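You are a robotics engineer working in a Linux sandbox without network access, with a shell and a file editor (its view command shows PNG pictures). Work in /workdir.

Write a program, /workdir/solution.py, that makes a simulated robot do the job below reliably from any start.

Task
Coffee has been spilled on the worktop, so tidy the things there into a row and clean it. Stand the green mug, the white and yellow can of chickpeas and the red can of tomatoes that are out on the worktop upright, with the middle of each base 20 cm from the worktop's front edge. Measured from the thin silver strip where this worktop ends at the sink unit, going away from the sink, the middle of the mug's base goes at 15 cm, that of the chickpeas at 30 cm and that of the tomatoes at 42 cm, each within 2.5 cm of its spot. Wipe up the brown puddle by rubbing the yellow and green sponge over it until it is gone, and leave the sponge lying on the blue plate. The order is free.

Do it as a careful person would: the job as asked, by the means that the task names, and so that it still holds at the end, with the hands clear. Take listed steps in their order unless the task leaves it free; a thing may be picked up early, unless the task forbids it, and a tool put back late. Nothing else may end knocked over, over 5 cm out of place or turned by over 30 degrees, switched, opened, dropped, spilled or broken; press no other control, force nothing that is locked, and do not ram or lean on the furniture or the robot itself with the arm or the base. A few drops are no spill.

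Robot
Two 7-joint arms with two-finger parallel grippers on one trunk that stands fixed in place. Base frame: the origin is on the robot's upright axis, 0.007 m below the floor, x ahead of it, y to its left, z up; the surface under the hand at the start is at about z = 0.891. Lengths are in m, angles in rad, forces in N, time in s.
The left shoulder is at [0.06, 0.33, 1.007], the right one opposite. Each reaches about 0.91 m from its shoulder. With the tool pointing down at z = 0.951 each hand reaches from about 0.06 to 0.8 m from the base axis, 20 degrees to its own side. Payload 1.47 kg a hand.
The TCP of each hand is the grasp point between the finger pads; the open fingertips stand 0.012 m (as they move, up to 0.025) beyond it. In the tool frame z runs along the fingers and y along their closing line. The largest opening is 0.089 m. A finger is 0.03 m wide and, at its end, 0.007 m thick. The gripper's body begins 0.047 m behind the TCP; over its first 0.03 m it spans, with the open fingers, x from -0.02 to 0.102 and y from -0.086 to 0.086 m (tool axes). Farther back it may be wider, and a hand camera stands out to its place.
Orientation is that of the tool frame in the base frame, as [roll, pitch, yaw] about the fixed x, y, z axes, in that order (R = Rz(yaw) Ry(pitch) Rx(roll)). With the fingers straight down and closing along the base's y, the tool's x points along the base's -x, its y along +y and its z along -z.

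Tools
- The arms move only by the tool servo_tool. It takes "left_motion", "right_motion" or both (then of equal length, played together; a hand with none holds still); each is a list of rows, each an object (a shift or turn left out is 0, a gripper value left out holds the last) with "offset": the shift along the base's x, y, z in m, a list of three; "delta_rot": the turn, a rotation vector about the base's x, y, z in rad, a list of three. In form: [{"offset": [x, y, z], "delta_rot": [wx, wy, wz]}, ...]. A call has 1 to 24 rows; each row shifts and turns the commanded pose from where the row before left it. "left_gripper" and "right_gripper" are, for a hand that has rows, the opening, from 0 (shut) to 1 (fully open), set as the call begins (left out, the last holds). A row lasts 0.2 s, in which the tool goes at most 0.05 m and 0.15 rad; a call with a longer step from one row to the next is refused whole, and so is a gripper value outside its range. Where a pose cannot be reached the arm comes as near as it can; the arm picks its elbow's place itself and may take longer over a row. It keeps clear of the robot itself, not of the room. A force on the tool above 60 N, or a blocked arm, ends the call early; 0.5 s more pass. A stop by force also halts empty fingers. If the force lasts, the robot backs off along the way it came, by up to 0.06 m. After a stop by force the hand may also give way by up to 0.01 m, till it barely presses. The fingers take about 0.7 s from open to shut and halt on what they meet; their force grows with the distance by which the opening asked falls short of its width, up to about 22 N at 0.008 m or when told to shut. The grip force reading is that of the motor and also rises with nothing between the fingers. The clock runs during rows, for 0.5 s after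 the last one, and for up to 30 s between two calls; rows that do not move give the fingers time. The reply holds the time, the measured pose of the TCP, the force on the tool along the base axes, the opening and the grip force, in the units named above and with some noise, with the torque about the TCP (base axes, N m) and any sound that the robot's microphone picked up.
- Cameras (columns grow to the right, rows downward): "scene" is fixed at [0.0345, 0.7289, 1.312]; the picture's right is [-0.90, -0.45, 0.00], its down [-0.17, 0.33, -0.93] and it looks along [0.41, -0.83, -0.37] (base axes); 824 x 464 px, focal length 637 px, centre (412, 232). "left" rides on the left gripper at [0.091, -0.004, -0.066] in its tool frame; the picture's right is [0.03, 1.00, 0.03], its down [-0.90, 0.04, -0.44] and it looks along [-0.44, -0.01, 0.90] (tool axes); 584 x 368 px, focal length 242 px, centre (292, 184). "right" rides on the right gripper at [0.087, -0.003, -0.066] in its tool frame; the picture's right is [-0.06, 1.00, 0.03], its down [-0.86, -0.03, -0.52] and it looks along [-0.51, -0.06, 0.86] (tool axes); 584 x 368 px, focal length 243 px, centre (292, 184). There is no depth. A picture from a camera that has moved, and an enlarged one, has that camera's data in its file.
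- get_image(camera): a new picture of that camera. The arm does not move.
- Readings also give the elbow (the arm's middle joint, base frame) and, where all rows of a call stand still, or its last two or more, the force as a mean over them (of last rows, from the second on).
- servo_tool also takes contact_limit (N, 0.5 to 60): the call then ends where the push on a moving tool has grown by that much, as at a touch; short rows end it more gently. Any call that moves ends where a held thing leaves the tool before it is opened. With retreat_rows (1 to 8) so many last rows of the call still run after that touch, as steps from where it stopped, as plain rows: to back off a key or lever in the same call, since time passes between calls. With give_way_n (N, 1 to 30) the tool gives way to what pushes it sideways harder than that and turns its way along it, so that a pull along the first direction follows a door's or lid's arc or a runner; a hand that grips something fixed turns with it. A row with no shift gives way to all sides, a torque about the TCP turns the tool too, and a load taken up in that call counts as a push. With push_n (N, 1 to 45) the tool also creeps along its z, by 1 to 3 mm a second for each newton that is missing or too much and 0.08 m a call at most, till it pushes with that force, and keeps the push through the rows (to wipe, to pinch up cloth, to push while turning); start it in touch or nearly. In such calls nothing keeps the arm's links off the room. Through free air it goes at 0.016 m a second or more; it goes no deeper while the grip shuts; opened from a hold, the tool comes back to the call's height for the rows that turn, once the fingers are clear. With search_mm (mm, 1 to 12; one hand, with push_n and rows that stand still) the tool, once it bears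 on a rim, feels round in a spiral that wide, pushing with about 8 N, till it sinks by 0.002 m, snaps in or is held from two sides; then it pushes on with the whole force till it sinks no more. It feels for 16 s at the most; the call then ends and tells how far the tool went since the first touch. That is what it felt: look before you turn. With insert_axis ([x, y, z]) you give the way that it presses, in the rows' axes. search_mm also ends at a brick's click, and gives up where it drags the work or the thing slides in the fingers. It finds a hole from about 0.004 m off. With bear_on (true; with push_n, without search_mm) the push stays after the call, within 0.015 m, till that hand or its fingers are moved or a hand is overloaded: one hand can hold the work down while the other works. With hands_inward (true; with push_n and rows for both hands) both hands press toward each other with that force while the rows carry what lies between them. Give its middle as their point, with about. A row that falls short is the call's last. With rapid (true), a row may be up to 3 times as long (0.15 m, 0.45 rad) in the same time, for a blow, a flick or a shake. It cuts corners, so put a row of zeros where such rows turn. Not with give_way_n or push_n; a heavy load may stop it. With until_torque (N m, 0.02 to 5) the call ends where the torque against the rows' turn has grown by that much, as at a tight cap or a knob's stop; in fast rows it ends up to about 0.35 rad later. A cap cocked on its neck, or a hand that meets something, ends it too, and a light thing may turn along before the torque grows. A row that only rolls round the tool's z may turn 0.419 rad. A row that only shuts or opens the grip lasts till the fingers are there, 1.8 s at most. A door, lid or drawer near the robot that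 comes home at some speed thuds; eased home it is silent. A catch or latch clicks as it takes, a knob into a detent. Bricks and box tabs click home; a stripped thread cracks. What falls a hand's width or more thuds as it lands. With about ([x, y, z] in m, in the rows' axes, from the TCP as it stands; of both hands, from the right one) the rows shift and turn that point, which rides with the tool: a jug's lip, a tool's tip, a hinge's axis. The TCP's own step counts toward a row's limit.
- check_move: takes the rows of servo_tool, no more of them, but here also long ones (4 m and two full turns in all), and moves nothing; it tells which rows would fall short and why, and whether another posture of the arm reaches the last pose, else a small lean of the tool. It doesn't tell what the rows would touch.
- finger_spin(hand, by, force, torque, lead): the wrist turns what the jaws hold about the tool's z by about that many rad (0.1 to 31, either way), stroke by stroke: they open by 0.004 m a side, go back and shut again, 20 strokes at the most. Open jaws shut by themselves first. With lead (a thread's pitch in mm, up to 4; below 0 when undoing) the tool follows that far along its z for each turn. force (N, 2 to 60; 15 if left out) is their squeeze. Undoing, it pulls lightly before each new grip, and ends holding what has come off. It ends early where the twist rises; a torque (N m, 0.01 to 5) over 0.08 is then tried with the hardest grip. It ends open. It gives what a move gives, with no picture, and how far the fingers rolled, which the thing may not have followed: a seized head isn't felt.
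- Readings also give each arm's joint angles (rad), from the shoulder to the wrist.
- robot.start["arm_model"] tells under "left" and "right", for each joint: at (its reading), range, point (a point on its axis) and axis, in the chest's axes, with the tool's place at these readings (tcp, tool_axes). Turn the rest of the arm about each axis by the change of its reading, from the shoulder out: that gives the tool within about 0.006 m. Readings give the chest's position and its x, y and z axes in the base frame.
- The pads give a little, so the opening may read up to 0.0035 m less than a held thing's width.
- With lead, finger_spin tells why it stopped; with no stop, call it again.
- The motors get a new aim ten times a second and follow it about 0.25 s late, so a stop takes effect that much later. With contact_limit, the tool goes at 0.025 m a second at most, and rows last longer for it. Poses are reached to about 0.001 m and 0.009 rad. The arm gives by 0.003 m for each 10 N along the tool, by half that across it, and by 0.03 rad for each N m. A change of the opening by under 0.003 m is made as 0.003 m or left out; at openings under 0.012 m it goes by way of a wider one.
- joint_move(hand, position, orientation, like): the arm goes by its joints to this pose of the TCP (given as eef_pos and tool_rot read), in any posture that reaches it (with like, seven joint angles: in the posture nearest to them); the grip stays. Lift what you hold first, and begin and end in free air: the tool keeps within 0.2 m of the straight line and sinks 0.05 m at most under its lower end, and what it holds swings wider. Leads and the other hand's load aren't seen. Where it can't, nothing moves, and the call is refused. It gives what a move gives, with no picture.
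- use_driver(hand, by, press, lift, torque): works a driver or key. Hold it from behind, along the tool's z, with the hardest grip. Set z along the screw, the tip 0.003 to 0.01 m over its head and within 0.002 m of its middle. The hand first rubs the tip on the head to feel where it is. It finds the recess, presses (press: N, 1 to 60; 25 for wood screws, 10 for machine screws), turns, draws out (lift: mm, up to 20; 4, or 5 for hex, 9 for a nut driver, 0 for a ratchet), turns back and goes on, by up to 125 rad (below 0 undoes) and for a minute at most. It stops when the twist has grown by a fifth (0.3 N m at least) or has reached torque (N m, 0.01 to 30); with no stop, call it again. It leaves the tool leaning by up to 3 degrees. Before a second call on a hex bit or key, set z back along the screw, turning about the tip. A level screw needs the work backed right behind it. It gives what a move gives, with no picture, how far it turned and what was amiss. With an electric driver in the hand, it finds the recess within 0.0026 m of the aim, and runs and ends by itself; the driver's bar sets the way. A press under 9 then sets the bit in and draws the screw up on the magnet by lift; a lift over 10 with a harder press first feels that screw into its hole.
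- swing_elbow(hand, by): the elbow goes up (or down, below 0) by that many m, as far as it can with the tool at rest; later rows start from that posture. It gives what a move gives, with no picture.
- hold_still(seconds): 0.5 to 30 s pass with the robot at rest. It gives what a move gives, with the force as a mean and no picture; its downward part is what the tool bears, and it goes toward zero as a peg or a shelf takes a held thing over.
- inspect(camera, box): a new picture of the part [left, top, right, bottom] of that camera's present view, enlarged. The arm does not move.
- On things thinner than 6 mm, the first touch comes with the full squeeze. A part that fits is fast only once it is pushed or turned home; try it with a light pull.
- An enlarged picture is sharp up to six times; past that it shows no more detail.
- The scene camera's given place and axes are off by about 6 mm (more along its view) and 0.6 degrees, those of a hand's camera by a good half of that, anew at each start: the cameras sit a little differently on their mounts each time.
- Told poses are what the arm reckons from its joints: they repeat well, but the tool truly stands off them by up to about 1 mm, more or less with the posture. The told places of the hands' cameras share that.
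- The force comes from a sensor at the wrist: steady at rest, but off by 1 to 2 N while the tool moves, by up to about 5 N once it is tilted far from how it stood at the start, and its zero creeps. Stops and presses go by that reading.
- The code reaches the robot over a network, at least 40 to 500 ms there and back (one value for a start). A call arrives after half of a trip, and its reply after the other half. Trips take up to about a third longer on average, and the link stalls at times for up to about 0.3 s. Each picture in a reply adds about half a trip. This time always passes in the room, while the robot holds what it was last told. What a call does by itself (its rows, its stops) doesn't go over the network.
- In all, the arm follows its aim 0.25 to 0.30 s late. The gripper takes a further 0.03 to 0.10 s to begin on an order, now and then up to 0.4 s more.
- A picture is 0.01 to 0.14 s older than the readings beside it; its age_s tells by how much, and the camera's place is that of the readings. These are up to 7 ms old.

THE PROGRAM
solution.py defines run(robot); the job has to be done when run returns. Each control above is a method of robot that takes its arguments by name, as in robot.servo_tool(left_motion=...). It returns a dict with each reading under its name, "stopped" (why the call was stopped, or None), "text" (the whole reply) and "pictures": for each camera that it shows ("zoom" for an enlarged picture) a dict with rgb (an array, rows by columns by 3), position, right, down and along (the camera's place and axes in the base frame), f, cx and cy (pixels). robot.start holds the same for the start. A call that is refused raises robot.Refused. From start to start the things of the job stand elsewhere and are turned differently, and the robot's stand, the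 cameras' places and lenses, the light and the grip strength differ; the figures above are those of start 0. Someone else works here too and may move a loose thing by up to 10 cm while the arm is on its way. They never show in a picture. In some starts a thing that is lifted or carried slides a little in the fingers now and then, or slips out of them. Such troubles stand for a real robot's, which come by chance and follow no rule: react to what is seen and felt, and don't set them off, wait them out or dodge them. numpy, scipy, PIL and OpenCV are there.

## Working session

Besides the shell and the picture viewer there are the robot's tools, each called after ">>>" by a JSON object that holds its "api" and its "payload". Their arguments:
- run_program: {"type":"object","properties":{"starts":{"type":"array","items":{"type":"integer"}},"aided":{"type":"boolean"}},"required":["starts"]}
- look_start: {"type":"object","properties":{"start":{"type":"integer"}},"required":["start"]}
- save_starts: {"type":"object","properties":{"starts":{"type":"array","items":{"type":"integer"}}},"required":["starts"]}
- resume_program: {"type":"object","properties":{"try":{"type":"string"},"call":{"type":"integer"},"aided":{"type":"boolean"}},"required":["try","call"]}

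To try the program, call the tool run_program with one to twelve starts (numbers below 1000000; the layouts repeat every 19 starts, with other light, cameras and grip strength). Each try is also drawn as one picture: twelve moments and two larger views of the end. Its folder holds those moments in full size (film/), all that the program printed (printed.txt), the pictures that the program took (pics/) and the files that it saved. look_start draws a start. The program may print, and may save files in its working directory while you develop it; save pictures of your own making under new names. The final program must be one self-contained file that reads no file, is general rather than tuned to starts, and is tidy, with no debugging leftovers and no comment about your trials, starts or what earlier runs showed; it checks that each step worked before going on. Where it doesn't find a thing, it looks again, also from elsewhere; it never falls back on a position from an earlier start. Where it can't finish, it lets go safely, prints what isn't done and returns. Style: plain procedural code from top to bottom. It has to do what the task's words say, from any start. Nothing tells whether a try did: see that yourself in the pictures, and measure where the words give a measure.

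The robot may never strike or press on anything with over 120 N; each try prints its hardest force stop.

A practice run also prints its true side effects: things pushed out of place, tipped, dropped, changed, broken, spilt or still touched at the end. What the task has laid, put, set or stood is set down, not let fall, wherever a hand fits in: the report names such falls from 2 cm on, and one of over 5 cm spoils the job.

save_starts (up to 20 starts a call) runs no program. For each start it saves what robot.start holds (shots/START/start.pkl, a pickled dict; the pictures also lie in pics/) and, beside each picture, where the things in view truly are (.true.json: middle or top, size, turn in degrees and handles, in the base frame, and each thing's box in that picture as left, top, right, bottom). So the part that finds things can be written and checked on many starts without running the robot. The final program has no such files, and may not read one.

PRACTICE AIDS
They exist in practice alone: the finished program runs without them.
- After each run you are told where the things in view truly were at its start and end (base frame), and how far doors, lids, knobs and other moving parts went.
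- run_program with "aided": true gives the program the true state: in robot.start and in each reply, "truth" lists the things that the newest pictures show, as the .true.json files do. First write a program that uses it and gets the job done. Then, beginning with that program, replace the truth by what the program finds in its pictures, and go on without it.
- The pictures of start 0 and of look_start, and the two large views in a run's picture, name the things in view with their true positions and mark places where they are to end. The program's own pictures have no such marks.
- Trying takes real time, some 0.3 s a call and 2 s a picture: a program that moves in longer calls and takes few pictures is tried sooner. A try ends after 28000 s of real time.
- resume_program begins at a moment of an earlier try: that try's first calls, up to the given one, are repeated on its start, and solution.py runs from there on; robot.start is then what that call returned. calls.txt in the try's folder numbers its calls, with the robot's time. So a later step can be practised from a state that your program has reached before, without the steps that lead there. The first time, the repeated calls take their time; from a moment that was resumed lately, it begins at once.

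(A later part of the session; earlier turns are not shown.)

View /workdir/dev/m0.png

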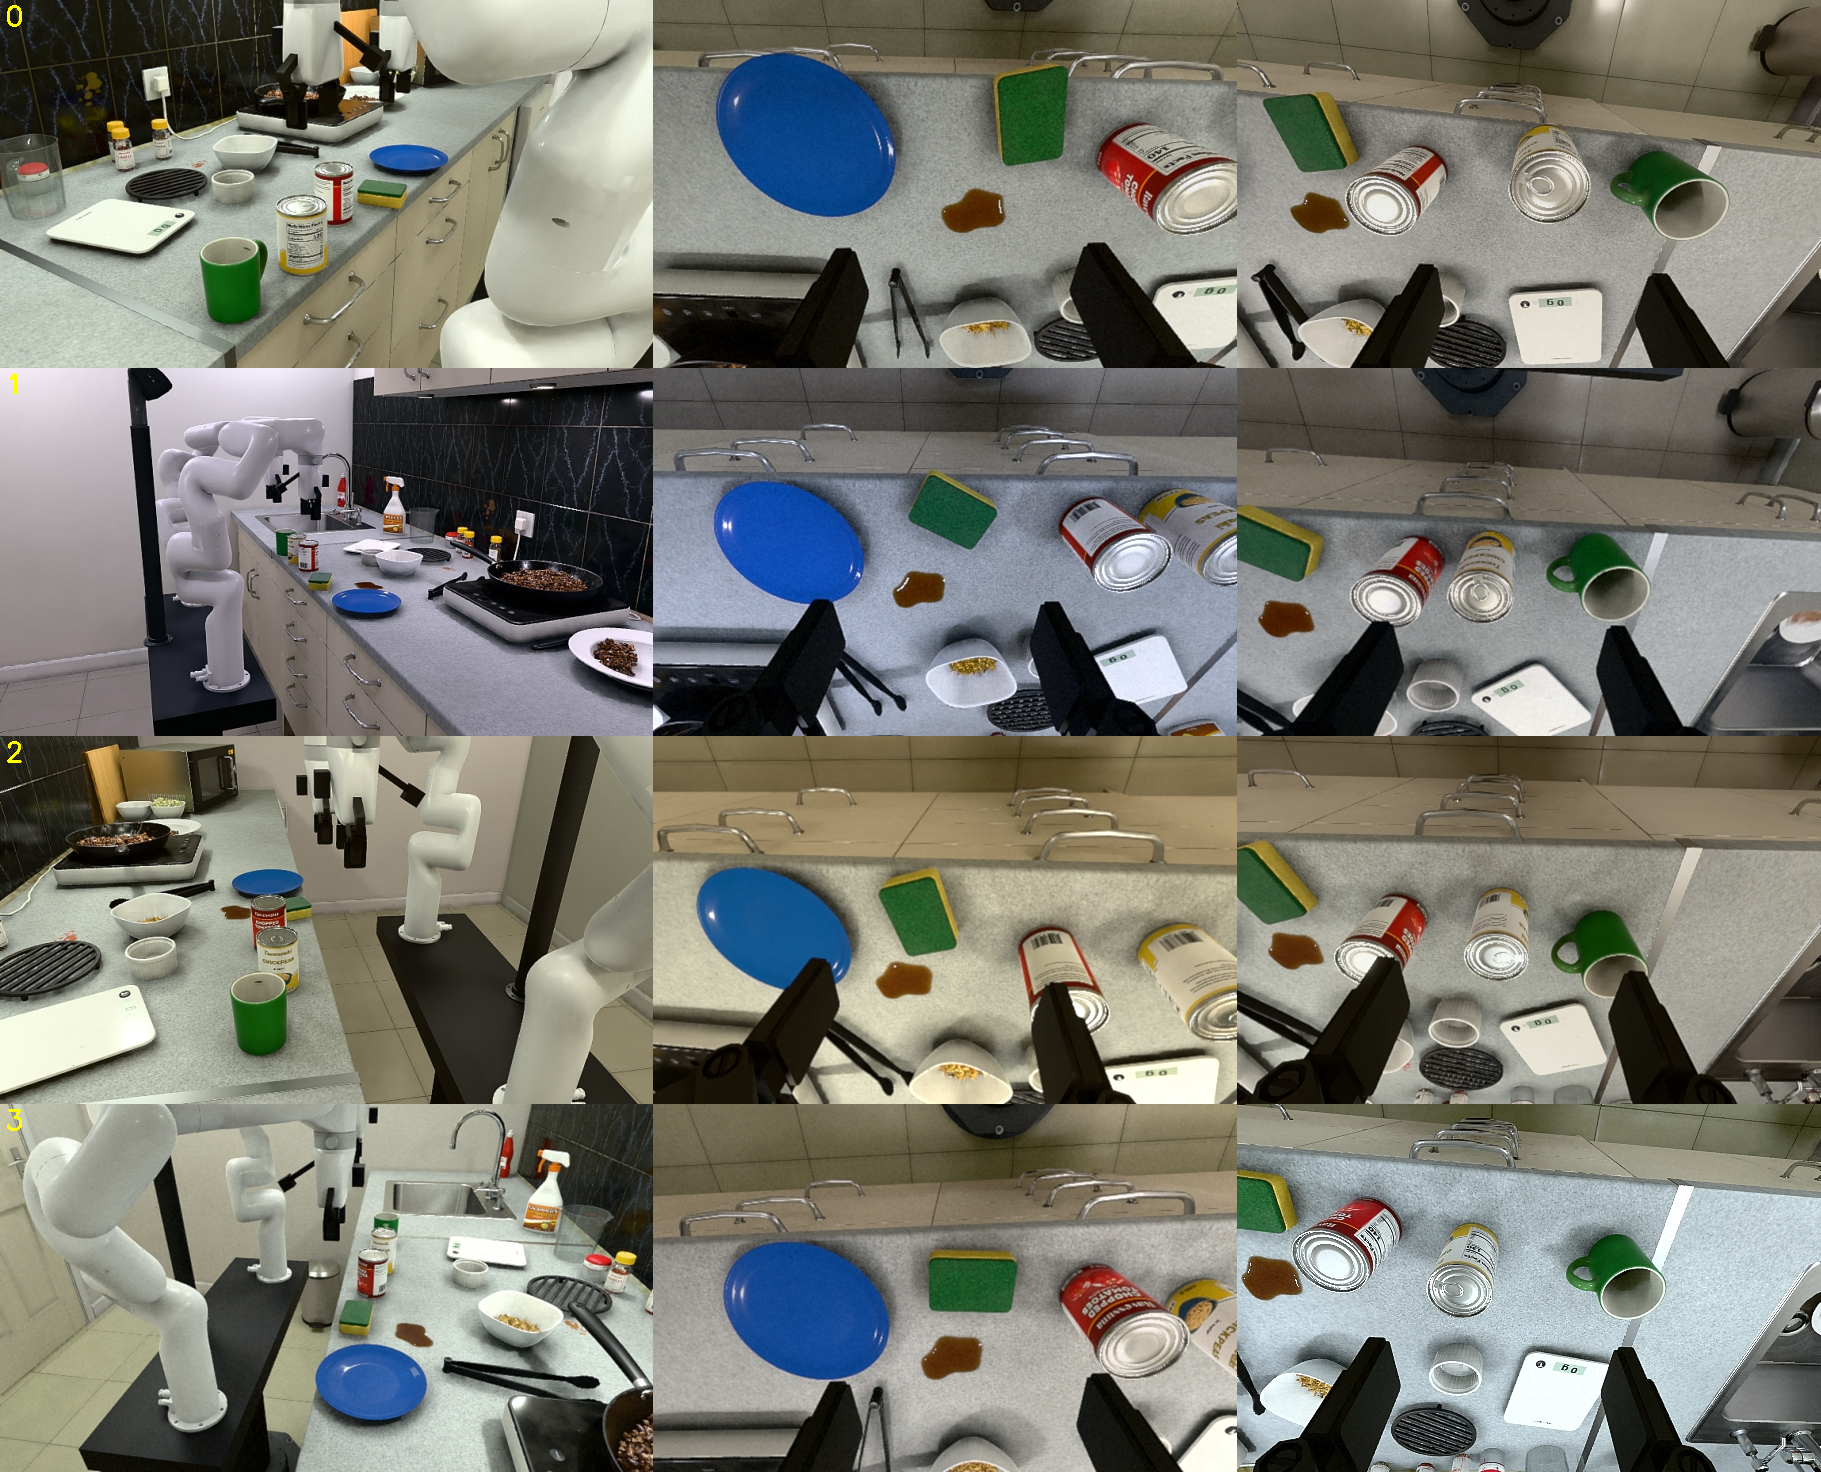

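View /workdir/dev/m1.png

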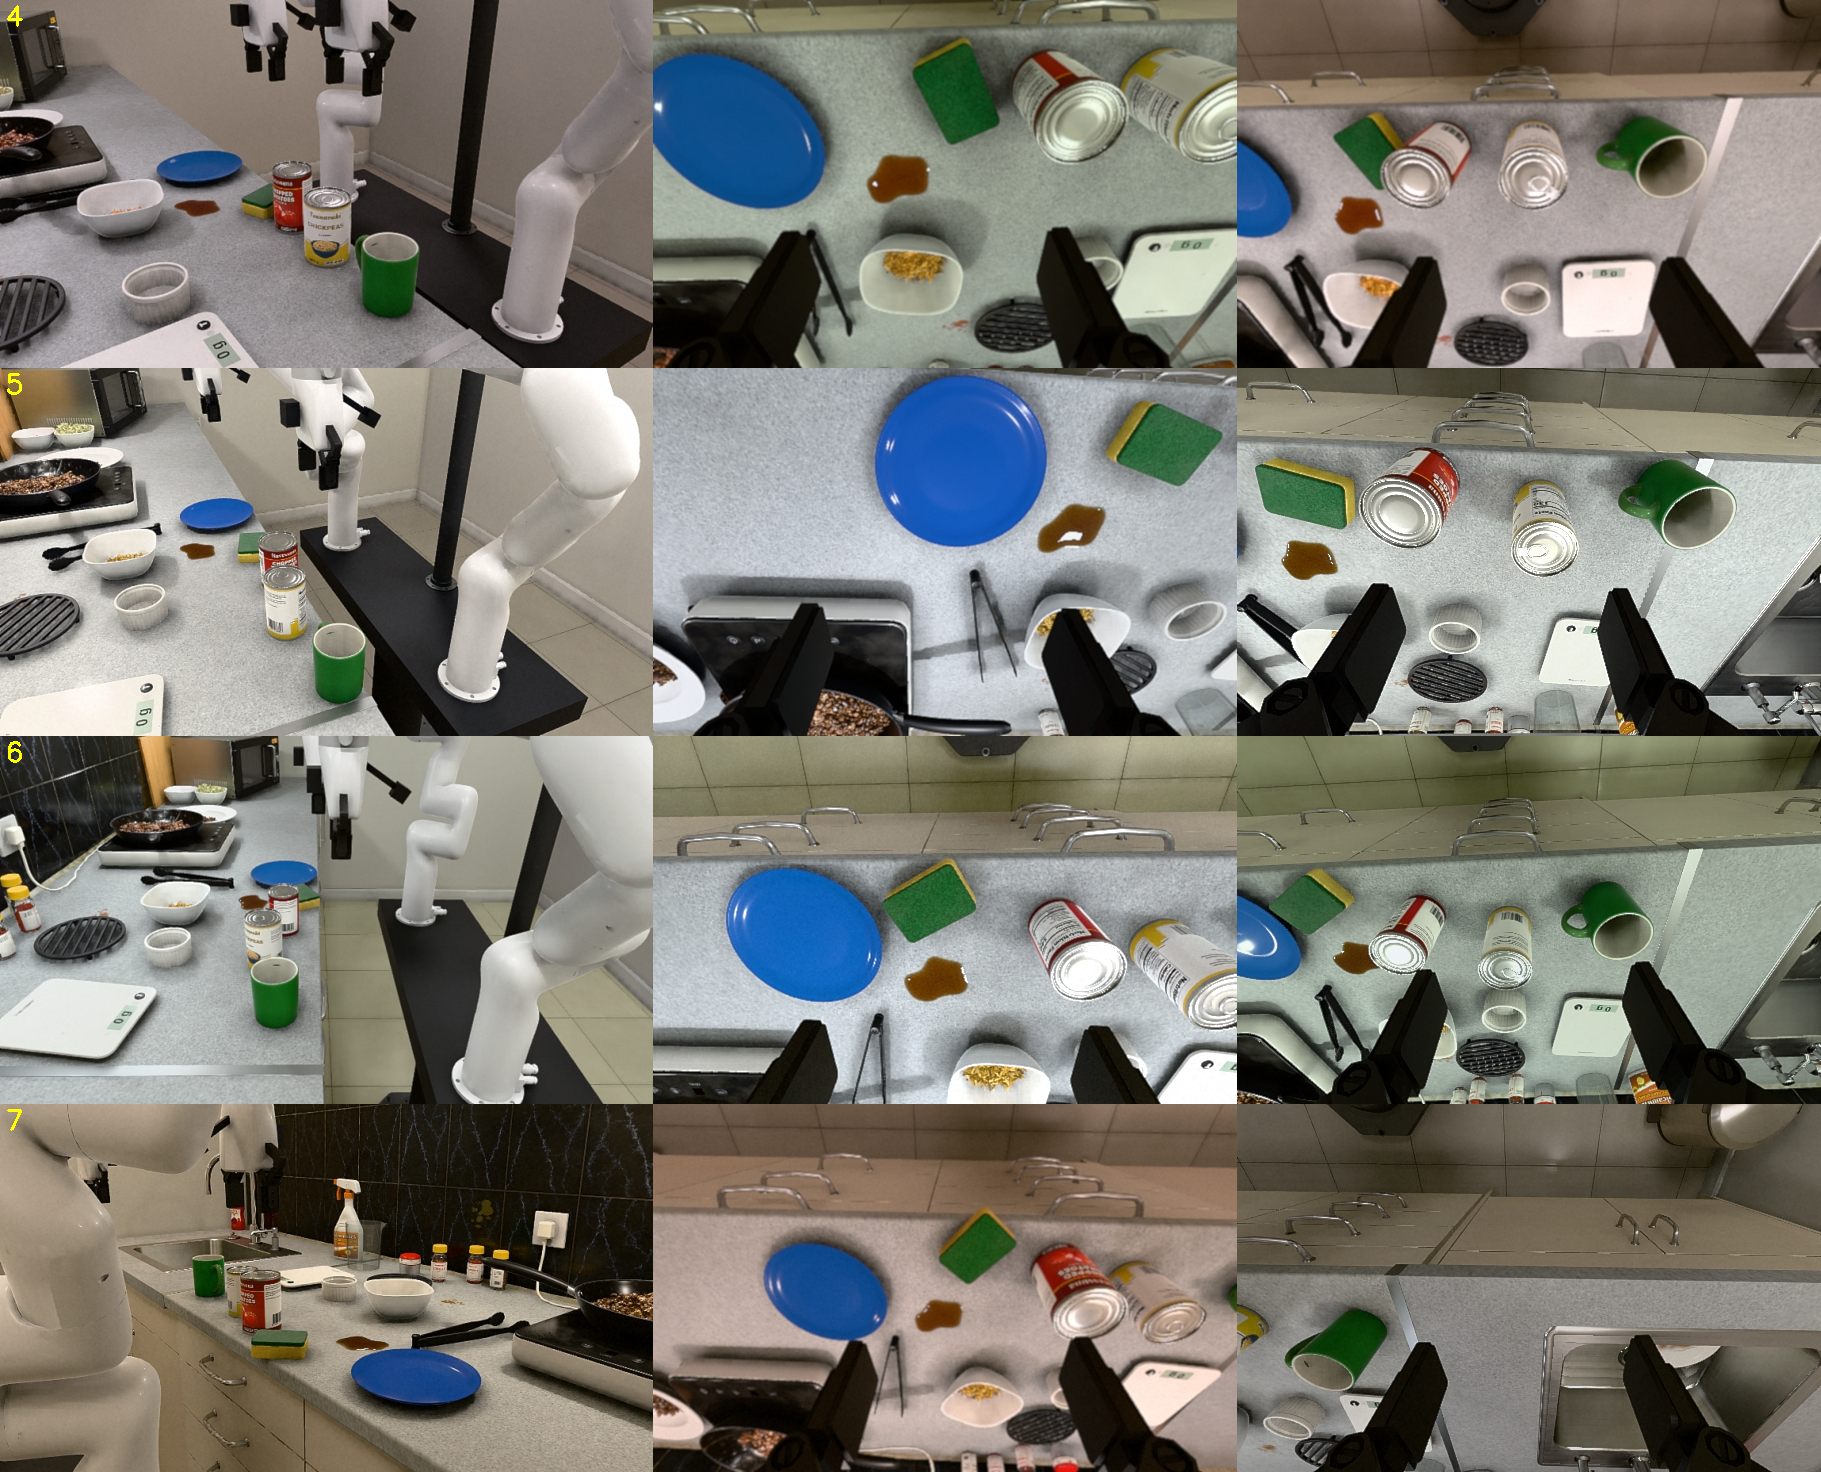

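View /workdir/dev/m2.png

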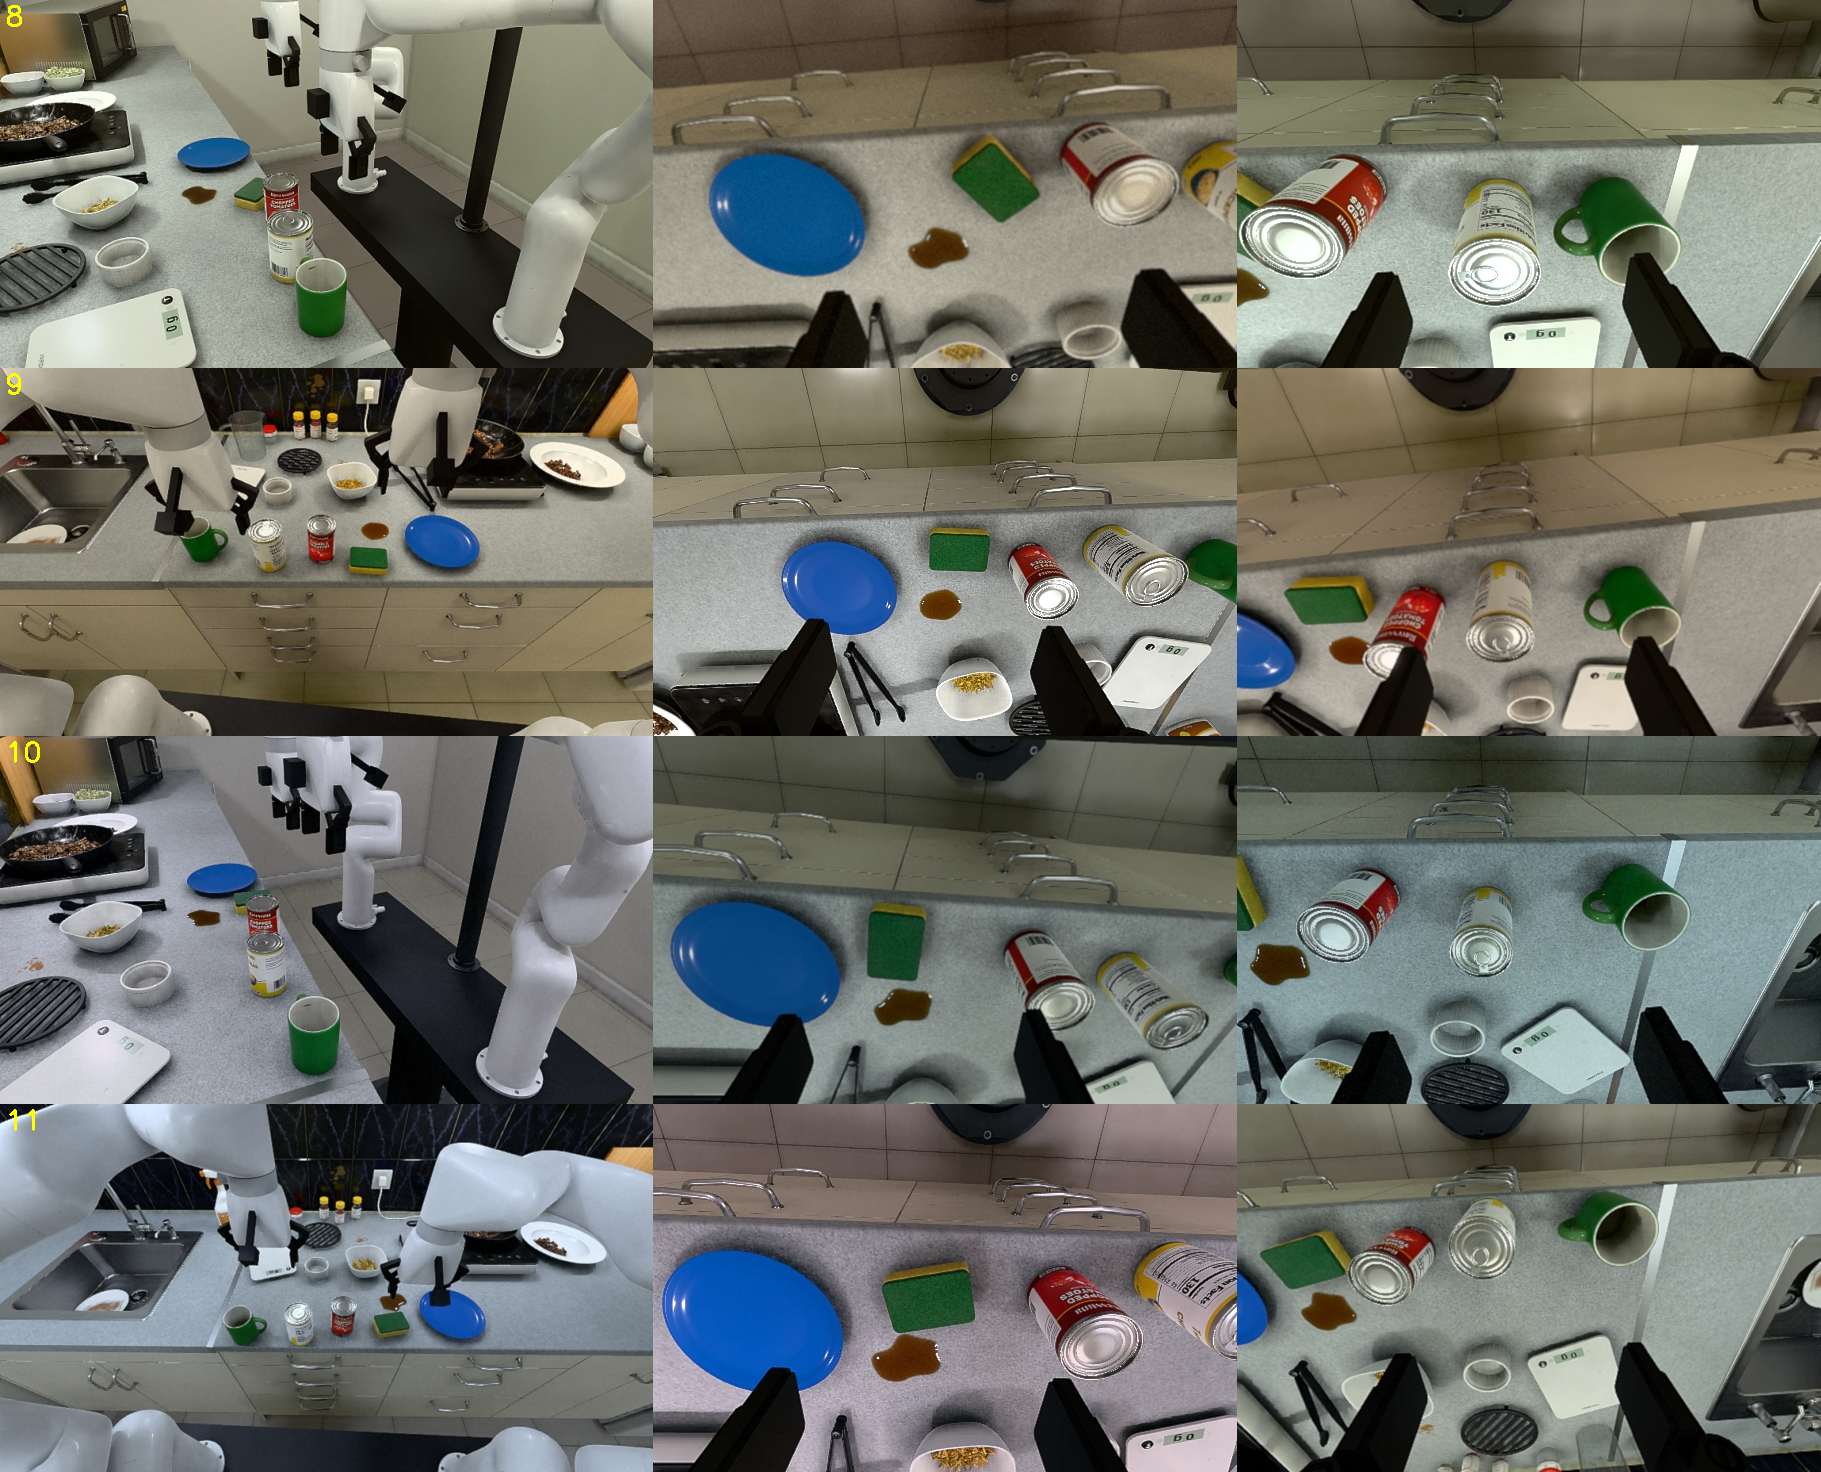

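View /workdir/dev/m3.png

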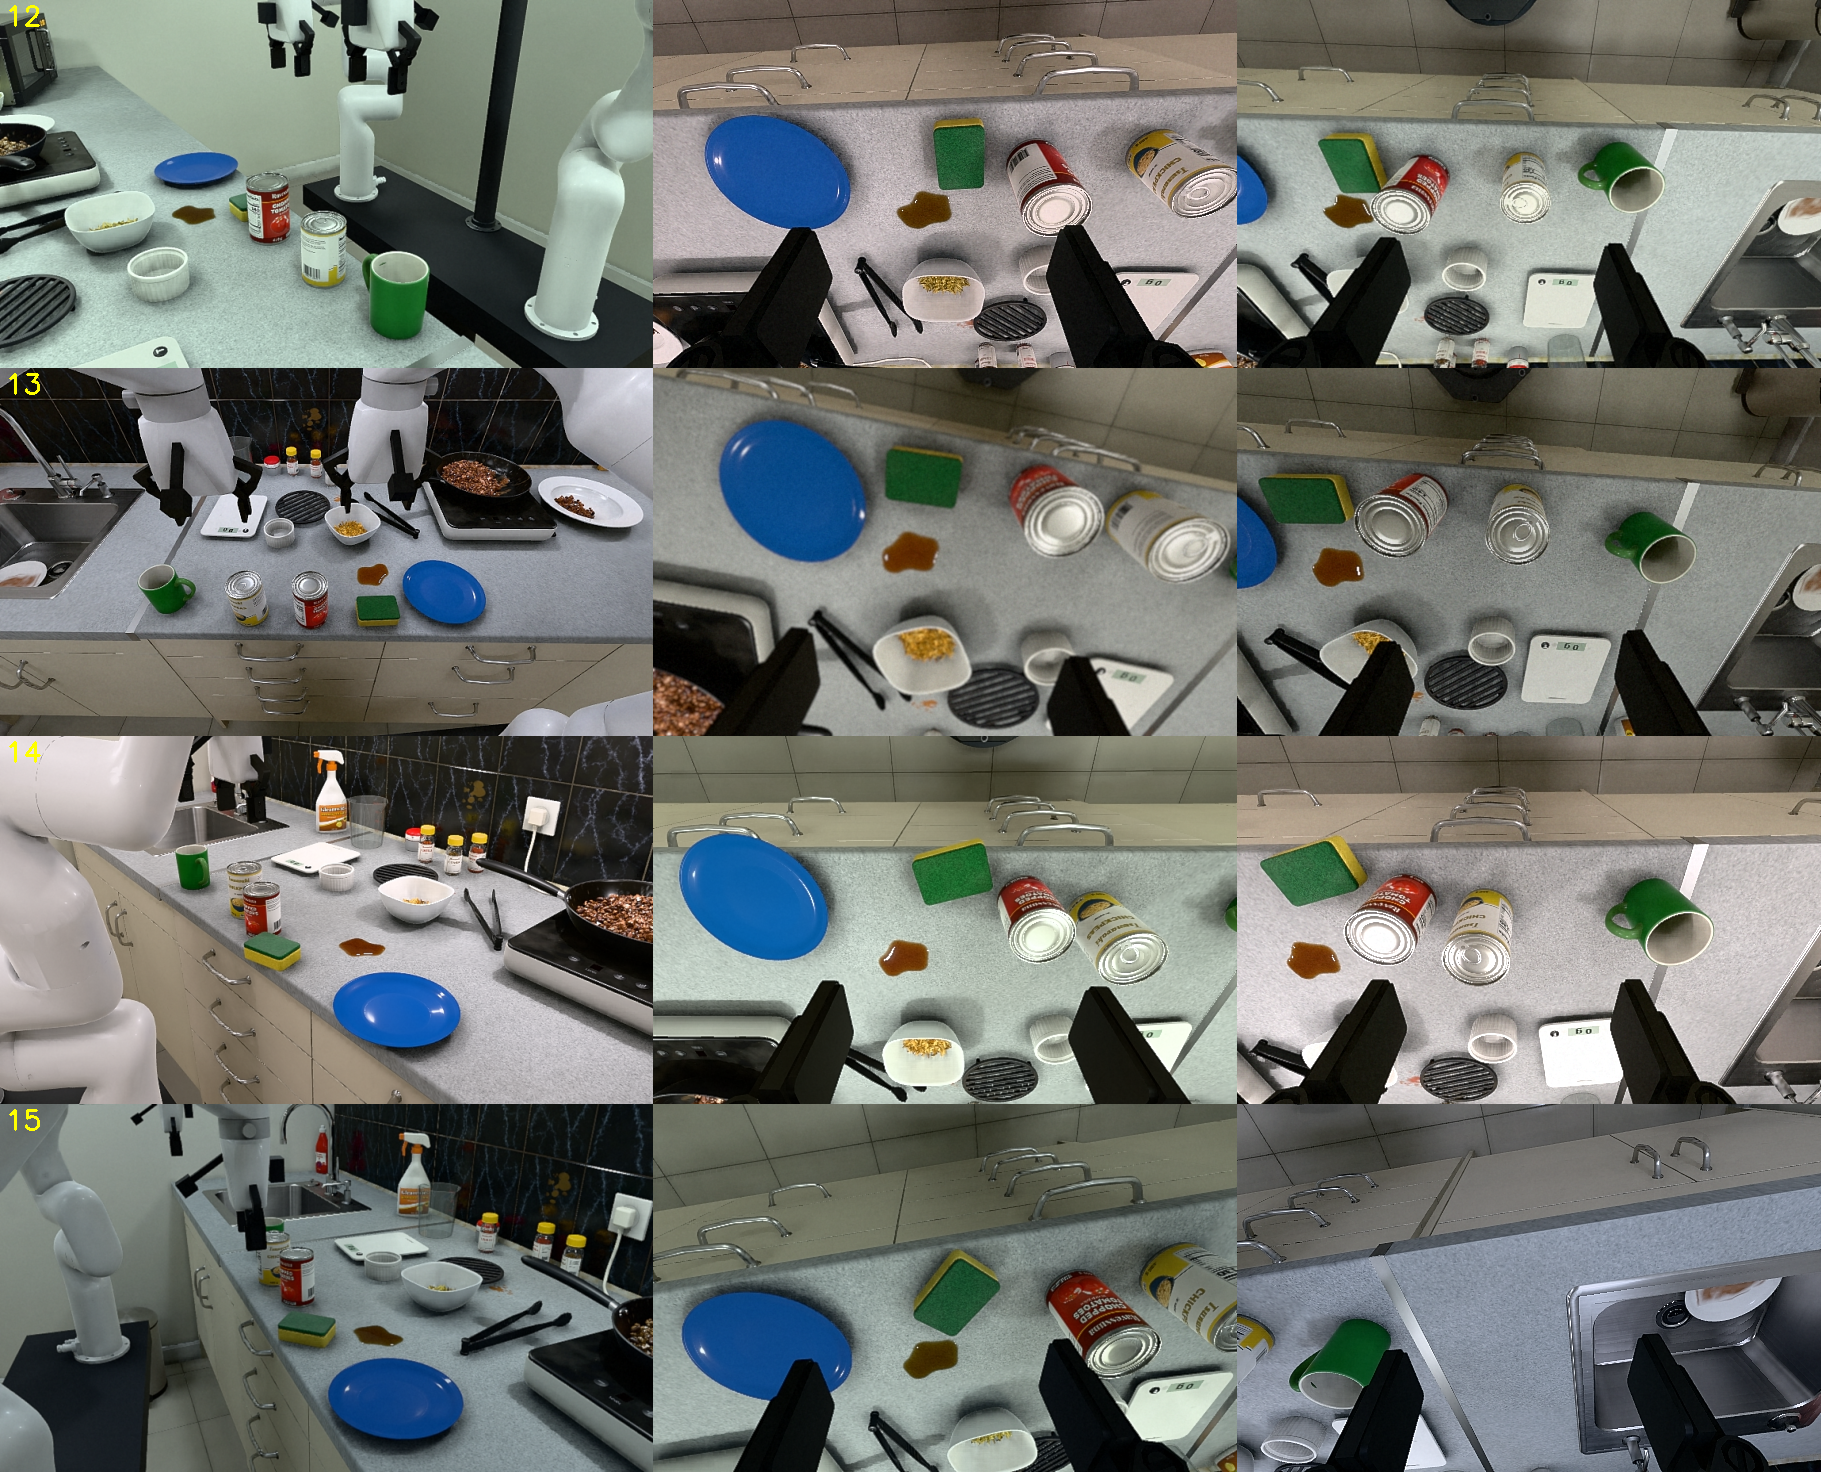

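View /workdir/dev/m4.png

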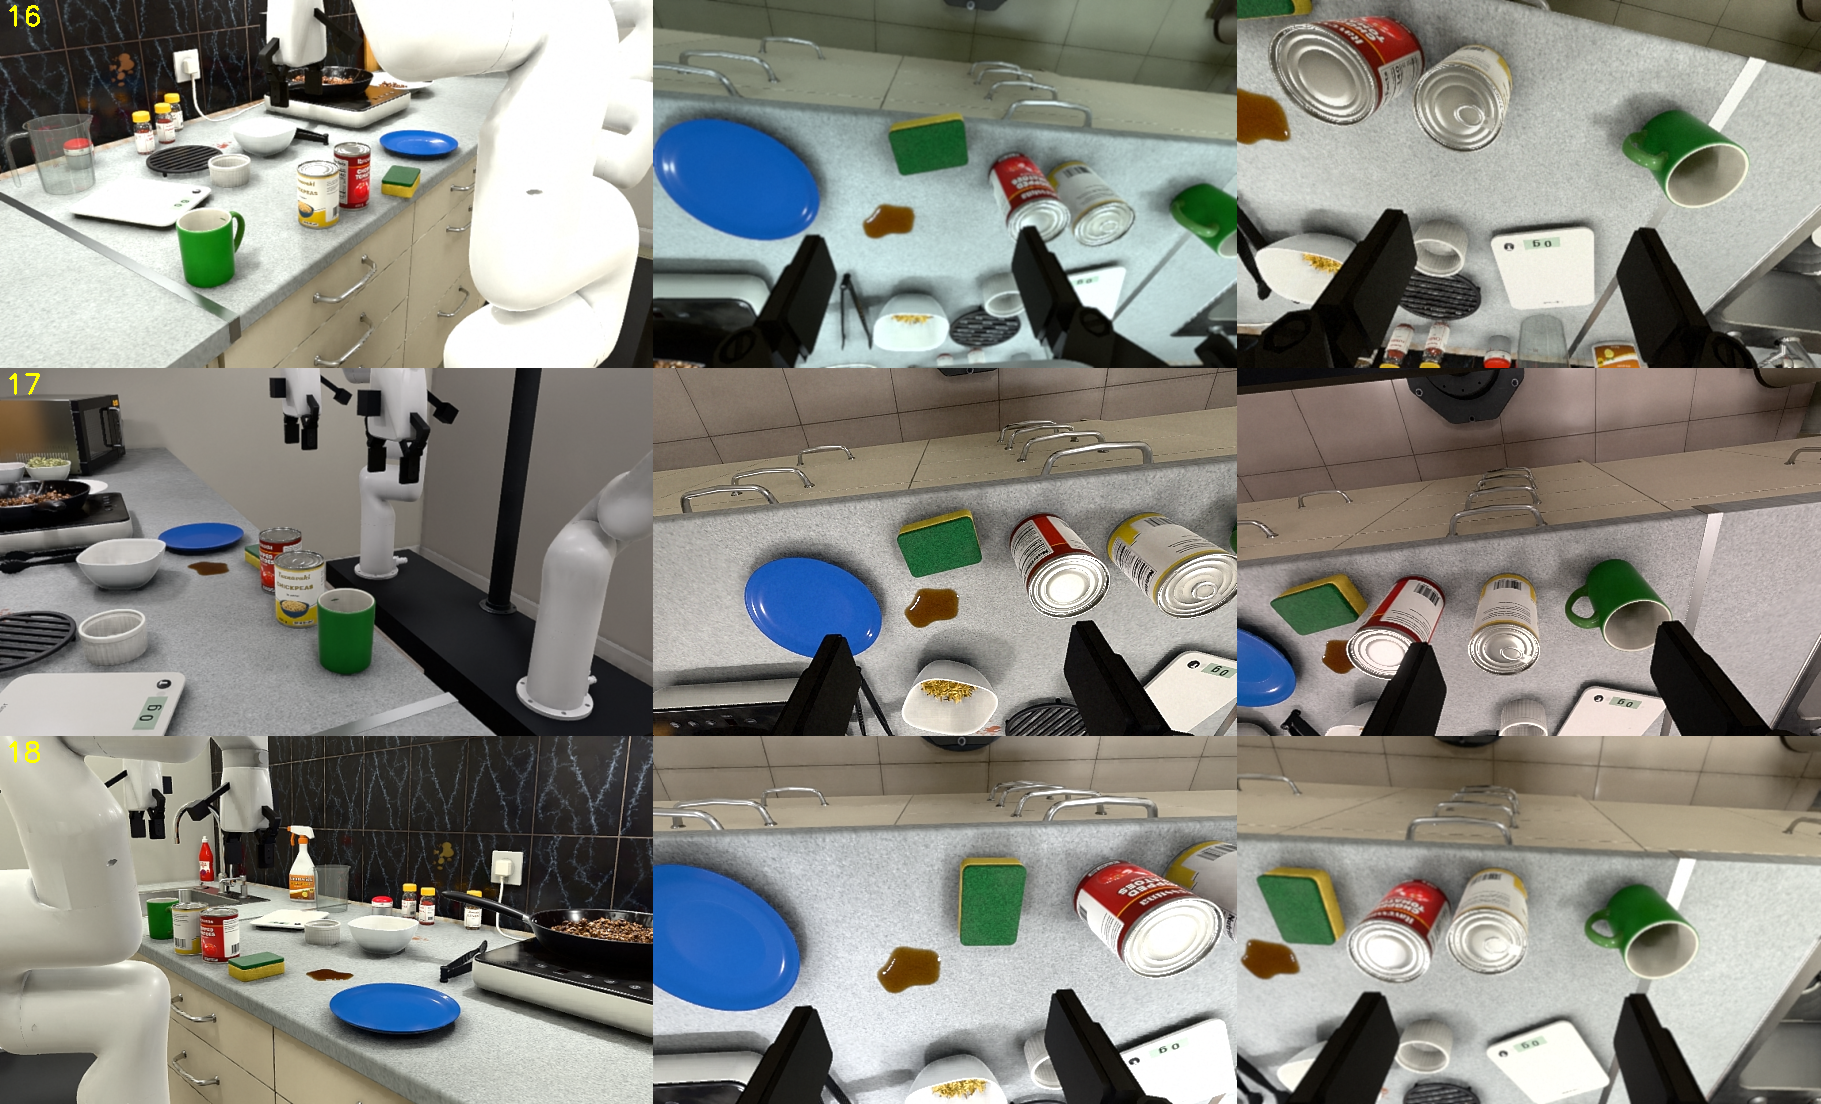

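```bash
cd /workdir && cat > dev/tab.py <<'E'
import pickle,json,numpy as np,sys
from scipy.spatial.transform import Rotation as R
np.set_printoptions(precision=3,suppress=True,linewidth=200)
S=[int(a) for a in sys.argv[1:]] or range(19)
for s in S:
    d=pickle.load(open(f'shots/{s}/start.pkl','rb'))
    T={t['name']:t for t in json.load(open(f'shots/{s}/pics/000_left.true.json'))['things']}
    w=T['worktop end']
    sp=T['sponge'];c=np.array(sp['corners'])
    f=lambda n:f"{T[n]['centre'][:2]} {T[n]['size']}"
    print(s,'W',w['top'],w['size'],w['yaw'],'| M',f('mug'),T['mug']['yaw'],'| C',f('can of chickpeas'),'| T',f('can of tomatoes'))
    print('    S',sp['centre'][:2],round(np.linalg.norm((c[0]-c[1])[:2]),3),round(np.linalg.norm((c[2]-c[1])[:2]),3),round(sp['top_z']-w['top'][2],3),'P',f('side plate'),'L',np.array(d['left_eef_pos']),'R',np.array(d['right_eef_pos']), 'yaw',d['left_tool_rot'][2],d['right_tool_rot'][2])
    o=''
    for h in('left','right'):
        p=d['pictures'][h];Rm=R.from_euler('xyz',d[h+'_tool_rot']).as_matrix()
        o+=f" {h} {Rm.T@(p['position']-d[h+'_eef_pos'])} {Rm.T@p['along']} f{p['f']} {p['rgb'].shape[:2]}"
    print('   ',o, d['chest position'])
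E
python3 dev/tab.py
```

```text
0 W [0.486, 0.074, 0.891] [0.452, 0.216] -94.0 | M [0.421, 0.241] [0.114, 0.077, 0.093] -94.0 | C [0.397, 0.108] [0.08, 0.08, 0.106] | T [0.424, -0.063] [0.072, 0.072, 0.106]
    S [0.374, -0.188] 0.059 0.088 0.031 P [0.398, -0.432] [0.196, 0.193, 0.02] L [0.379 0.097 1.141] R [ 0.381 -0.262  1.106] yaw 3.141 3.138
     left [ 0.09  -0.004 -0.066] [-0.442 -0.013  0.897] f242.3 (368, 584) right [ 0.086 -0.003 -0.067] [-0.513 -0.059  0.856] f242.6 (368, 584) [-0.0, -0.0, 1.007]
1 W [0.504, 0.156, 0.906] [0.46, 0.22] -90.0 | M [0.415, 0.298] [0.116, 0.078, 0.095] -90.0 | C [0.416, 0.166] [0.07, 0.07, 0.107] | T [0.427, 0.065] [0.072, 0.072, 0.104]
    S [0.407, -0.114] 0.06 0.089 0.031 P [0.469, -0.338] [0.2, 0.197, 0.02] L [0.339 0.196 1.155] R [ 0.371 -0.124  1.148] yaw 3.141 3.141
     left [ 0.089 -0.    -0.065] [-0.459  0.055  0.887] f244.0 (368, 584) right [ 0.088  0.006 -0.068] [-0.534 -0.016  0.845] f247.5 (368, 584) [0.0001, -0.0, 1.007]
2 W [0.513, 0.134, 0.901] [0.46, 0.22] -87.0 | M [0.503, 0.27] [0.116, 0.078, 0.095] -87.0 | C [0.476, 0.144] [0.072, 0.072, 0.103] | T [0.494, 0.002] [0.071, 0.071, 0.106]
    S [0.452, -0.156] 0.06 0.09 0.032 P [0.508, -0.347] [0.2, 0.197, 0.02] L [0.355 0.163 1.158] R [ 0.373 -0.118  1.115] yaw 3.14 -3.14
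     left [ 0.094 -0.001 -0.068] [-0.576  0.043  0.817] f268.8 (368, 584) right [ 0.088  0.005 -0.069] [-0.547 -0.045  0.836] f273.7 (368, 584) [0.0, 0.0002, 1.0069]
3 W [0.472, 0.127, 0.894] [0.46, 0.22] -91.0 | M [0.451, 0.291] [0.116, 0.078, 0.095] -91.0 | C [0.446, 0.108] [0.071, 0.071, 0.117] | T [0.422, -0.024] [0.074, 0.074, 0.11]
    S [0.395, -0.168] 0.06 0.09 0.031 P [0.435, -0.369] [0.2, 0.197, 0.02] L [0.356 0.162 1.199] R [ 0.347 -0.183  1.131] yaw 3.141 3.139
     left [ 0.093 -0.    -0.067] [-0.547  0.059  0.835] f292.6 (368, 584) right [ 0.091 -0.001 -0.069] [-0.455 -0.039  0.89 ] f278.0 (368, 584) [0.0001, -0.0, 1.0069]
4 W [0.465, 0.18, 0.904] [0.46, 0.22] -89.0 | M [0.391, 0.296] [0.116, 0.078, 0.095] -89.0 | C [0.397, 0.159] [0.077, 0.077, 0.112] | T [0.394, 0.033] [0.072, 0.072, 0.119]
    S [0.401, -0.063] 0.06 0.09 0.031 P [0.454, -0.322] [0.2, 0.197, 0.02] L [0.356 0.164 1.198] R [ 0.382 -0.086  1.178] yaw -3.142 3.14
     left [ 0.091 -0.003 -0.066] [-0.471 -0.011  0.882] f255.7 (368, 584) right [ 0.091  0.003 -0.068] [-0.575  0.005  0.818] f304.9 (368, 584) [0.0001, -0.0001, 1.0071]
5 W [0.48, 0.186, 0.91] [0.46, 0.22] -90.0 | M [0.388, 0.372] [0.116, 0.078, 0.095] -90.0 | C [0.42, 0.224] [0.073, 0.073, 0.117] | T [0.388, 0.077] [0.08, 0.08, 0.107]
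    S [0.41, -0.075] 0.06 0.089 0.032 P [0.455, -0.3] [0.2, 0.197, 0.02] L [0.343 0.189 1.192] R [ 0.434 -0.329  1.191] yaw 3.142 -3.139
     left [ 0.09   0.005 -0.067] [-0.583  0.041  0.812] f273.7 (368, 584) right [ 0.094 -0.006 -0.07 ] [-0.557  0.054  0.829] f289.1 (368, 584) [0.0, -0.0001, 1.007]Traceback (most recent call last):
  File "/workdir/dev/tab.py", line 8, in <module>
    w=T['worktop end']
      ~^^^^^^^^^^^^^^^
KeyError: 'worktop end'
```

```bash
cd /workdir && cat > dev/tab.py <<'E'
import pickle,json,numpy as np,sys
from scipy.spatial.transform import Rotation as R
np.set_printoptions(precision=3,suppress=True,linewidth=200)
def truth(s):
    T={}
    for c in('left','right','scene'):
        T.update({t['name']:t for t in json.load(open(f'shots/{s}/pics/000_{c}.true.json'))['things']})
    return T
if __name__=='__main__':
  S=[int(a) for a in sys.argv[1:]] or range(6,19)
  names=set()
  for s in S:
    d=pickle.load(open(f'shots/{s}/start.pkl','rb'))
    T=truth(s); names|=set(T)
    w=T.get('worktop end',{'top':[0,0,T['mug']['foot_top_z'][0]],'size':0,'yaw':0})
    sp=T['sponge'];c=np.array(sp['corners'])
    f=lambda n:f"{T[n]['centre'][:2]} {T[n]['size'][1:]}"
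    print(s,'W',w['top'],w['size'],w['yaw'],'| M',f('mug'),T['mug']['yaw'],'| C',f('can of chickpeas'),'| T',f('can of tomatoes'))
    print('    S',sp['centre'][:2],round(np.linalg.norm((c[0]-c[1])[:2]),3),round(np.linalg.norm((c[2]-c[1])[:2]),3),round(sp['top_z']-w['top'][2],3),'P',f('side plate'),'L',np.array(d['left_eef_pos']),'R',np.array(d['right_eef_pos']), d['pictures']['left']['f'],d['pictures']['right']['f'])
  print(names)
E
python3 dev/tab.py
```

```text
6 W [0, 0, 0.885] 0 0 | M [0.446, 0.29] [0.077, 0.093] -89.0 | C [0.482, 0.155] [0.071, 0.111] | T [0.453, 0.02] [0.068, 0.106]
    S [0.42, -0.134] 0.088 0.059 0.032 P [0.476, -0.294] [0.193, 0.02] L [0.342 0.192 1.158] R [ 0.377 -0.105  1.152] 245.9 288.7
7 W [0.537, 0.125, 0.907] [0.46, 0.22] -94.0 | M [0.518, 0.286] [0.078, 0.095] -94.0 | C [0.497, 0.105] [0.07, 0.103] | T [0.467, -0.011] [0.081, 0.118]
    S [0.423, -0.136] 0.089 0.059 0.032 P [0.503, -0.381] [0.197, 0.02] L [0.358 0.598 1.143] R [ 0.359 -0.157  1.183] 240.5 249.1
8 W [0.514, 0.082, 0.879] [0.452, 0.216] -92.0 | M [0.461, 0.229] [0.077, 0.093] -92.0 | C [0.458, 0.115] [0.078, 0.107] | T [0.416, -0.038] [0.072, 0.101]
    S [0.436, -0.152] 0.059 0.088 0.032 P [0.47, -0.42] [0.194, 0.02] L [0.368 0.134 1.094] R [ 0.345 -0.185  1.152] 285.0 296.6
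9 W [0, 0, 0.909] 0 0 | M [0.48, 0.363] [0.079, 0.097] -85.0 | C [0.463, 0.191] [0.079, 0.118] | T [0.497, 0.059] [0.072, 0.117]
    S [0.475, -0.067] 0.061 0.091 0.032 P [0.569, -0.274] [0.201, 0.02] L [0.324 0.22  1.176] R [ 0.378 -0.103  1.233] 258.5 250.3
10 W [0.509, 0.069, 0.903] [0.46, 0.22] -94.0 | M [0.457, 0.248] [0.078, 0.095] -94.0 | C [0.472, 0.068] [0.069, 0.108] | T [0.433, -0.079] [0.07, 0.109]
    S [0.41, -0.257] 0.09 0.06 0.032 P [0.452, -0.432] [0.197, 0.02] L [0.376 0.112 1.215] R [ 0.323 -0.221  1.141] 295.2 268.7
11 W [0.463, 0.114, 0.88] [0.451, 0.216] -88.0 | M [0.371, 0.245] [0.077, 0.093] -88.0 | C [0.376, 0.097] [0.074, 0.111] | T [0.409, -0.025] [0.07, 0.108]
    S [0.417, -0.172] 0.088 0.059 0.031 P [0.471, -0.369] [0.193, 0.02] L [0.367 0.137 1.18 ] R [ 0.351 -0.173  1.113] 246.7 286.0
12 W [0.523, 0.145, 0.885] [0.453, 0.216] -88.0 | M [0.449, 0.292] [0.077, 0.093] -88.0 | C [0.473, 0.156] [0.07, 0.1] | T [0.487, -0.01] [0.076, 0.112]
    S [0.467, -0.115] 0.059 0.088 0.031 P [0.503, -0.371] [0.194, 0.02] L [0.366 0.138 1.189] R [ 0.368 -0.135  1.167] 241.1 273.2
13 W [0.481, 0.153, 0.904] [0.46, 0.22] -95.0 | M [0.452, 0.326] [0.078, 0.095] -95.0 | C [0.405, 0.14] [0.079, 0.11] | T [0.385, -0.003] [0.077, 0.118]
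    S [0.377, -0.157] 0.089 0.06 0.032 P [0.424, -0.334] [0.197, 0.02] L [0.366 0.139 1.232] R [ 0.373 -0.118  1.235] 256.7 287.3
14 W [0, 0, 0.89] 0 0 | M [0.464, 0.304] [0.078, 0.095] -89.0 | C [0.483, 0.088] [0.076, 0.112] | T [0.461, -0.018] [0.075, 0.102]
    S [0.416, -0.121] 0.09 0.059 0.032 P [0.471, -0.398] [0.197, 0.02] L [0.368 0.134 1.176] R [ 0.372 -0.122  1.188] 278.5 272.3
15 W [0.522, 0.246, 0.906] [0.46, 0.22] -83.0 | M [0.499, 0.402] [0.078, 0.095] -83.0 | C [0.477, 0.252] [0.078, 0.11] | T [0.503, 0.125] [0.072, 0.112]
    S [0.483, -0.033] 0.089 0.06 0.032 P [0.556, -0.272] [0.197, 0.02] L [0.289 0.659 1.162] R [ 0.387 -0.062  1.127] 286.0 267.9
16 W [0.509, 0.051, 0.904] [0.46, 0.22] -96.0 | M [0.501, 0.233] [0.078, 0.095] -96.0 | C [0.455, 0.011] [0.075, 0.105] | T [0.435, -0.082] [0.071, 0.117]
    S [0.38, -0.204] 0.089 0.06 0.032 P [0.439, -0.462] [0.197, 0.02] L [0.458 0.067 1.154] R [ 0.331 -0.21   1.154] 261.1 254.8
17 W [0.513, 0.19, 0.903] [0.46, 0.22] -89.0 | M [0.466, 0.289] [0.078, 0.095] -89.0 | C [0.477, 0.155] [0.081, 0.105] | T [0.465, 0.023] [0.079, 0.108]
    S [0.453, -0.106] 0.09 0.059 0.032 P [0.555, -0.304] [0.197, 0.02] L [0.338 0.198 1.15 ] R [ 0.382 -0.086  1.163] 253.0 273.5
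18 W [0, 0, 0.9] 0 0 | M [0.423, 0.342] [0.078, 0.095] -92.0 | C [0.407, 0.178] [0.08, 0.109] | T [0.422, 0.077] [0.081, 0.107]
    S [0.419, -0.063] 0.089 0.06 0.032 P [0.453, -0.386] [0.197, 0.02] L [0.333 0.206 1.171] R [ 0.372 -0.121  1.133] 284.0 284.1
{'seasoning dish', 'side plate', 'can of chickpeas', 'kitchen scale tare button', 'cheese bowl', 'mug', 'kitchen scale', 'top drawer', 'worktop end', 'can of tomatoes', 'sponge'}
```

>>> {"api": "look_start", "payload": {"start": 9}}

```text
t: 0.0
left_eef_pos: [0.324, 0.2199, 1.1762]
left_tool_rot: [-3.139, 0.002, -3.141]
left_wrist_force: [0.0, 0.0, 0.0]
left_ft_torque: [0.0, 0.0, 0.0]
left_grip_width: 0.0889
left_grip_force: 0.0
left_joint angles: [1.319, -0.714, -0.501, 1.929, -0.332, 1.845, -2.309]
left_elbow: [0.0449, 0.488, 1.2589]
right_eef_pos: [0.3776, -0.103, 1.2333]
right_tool_rot: [-3.141, 0.0, 3.142]
right_wrist_force: [0.0, 0.0, 0.0]
right_ft_torque: [0.0, 0.0, 0.0]
right_grip_width: 0.0889
right_grip_force: 0.1
right_joint angles: [0.625, -0.143, -0.003, 1.412, 0.0, 1.871, -2.52]
right_elbow: [0.0689, -0.3239, 1.3041]
chest position: [-0.0002, 0.0, 1.007]
chest axes: [[1.0, 0.0, 0.0], [0.0, 1.0, 0.0], [0.0, 0.0, 1.0]]
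head pan, tilt: [0.079, 0.848]
pictures: runs/002_start9/pics/000_scene.png, runs/002_start9/pics/000_right.png, runs/002_start9/pics/000_left.png
```

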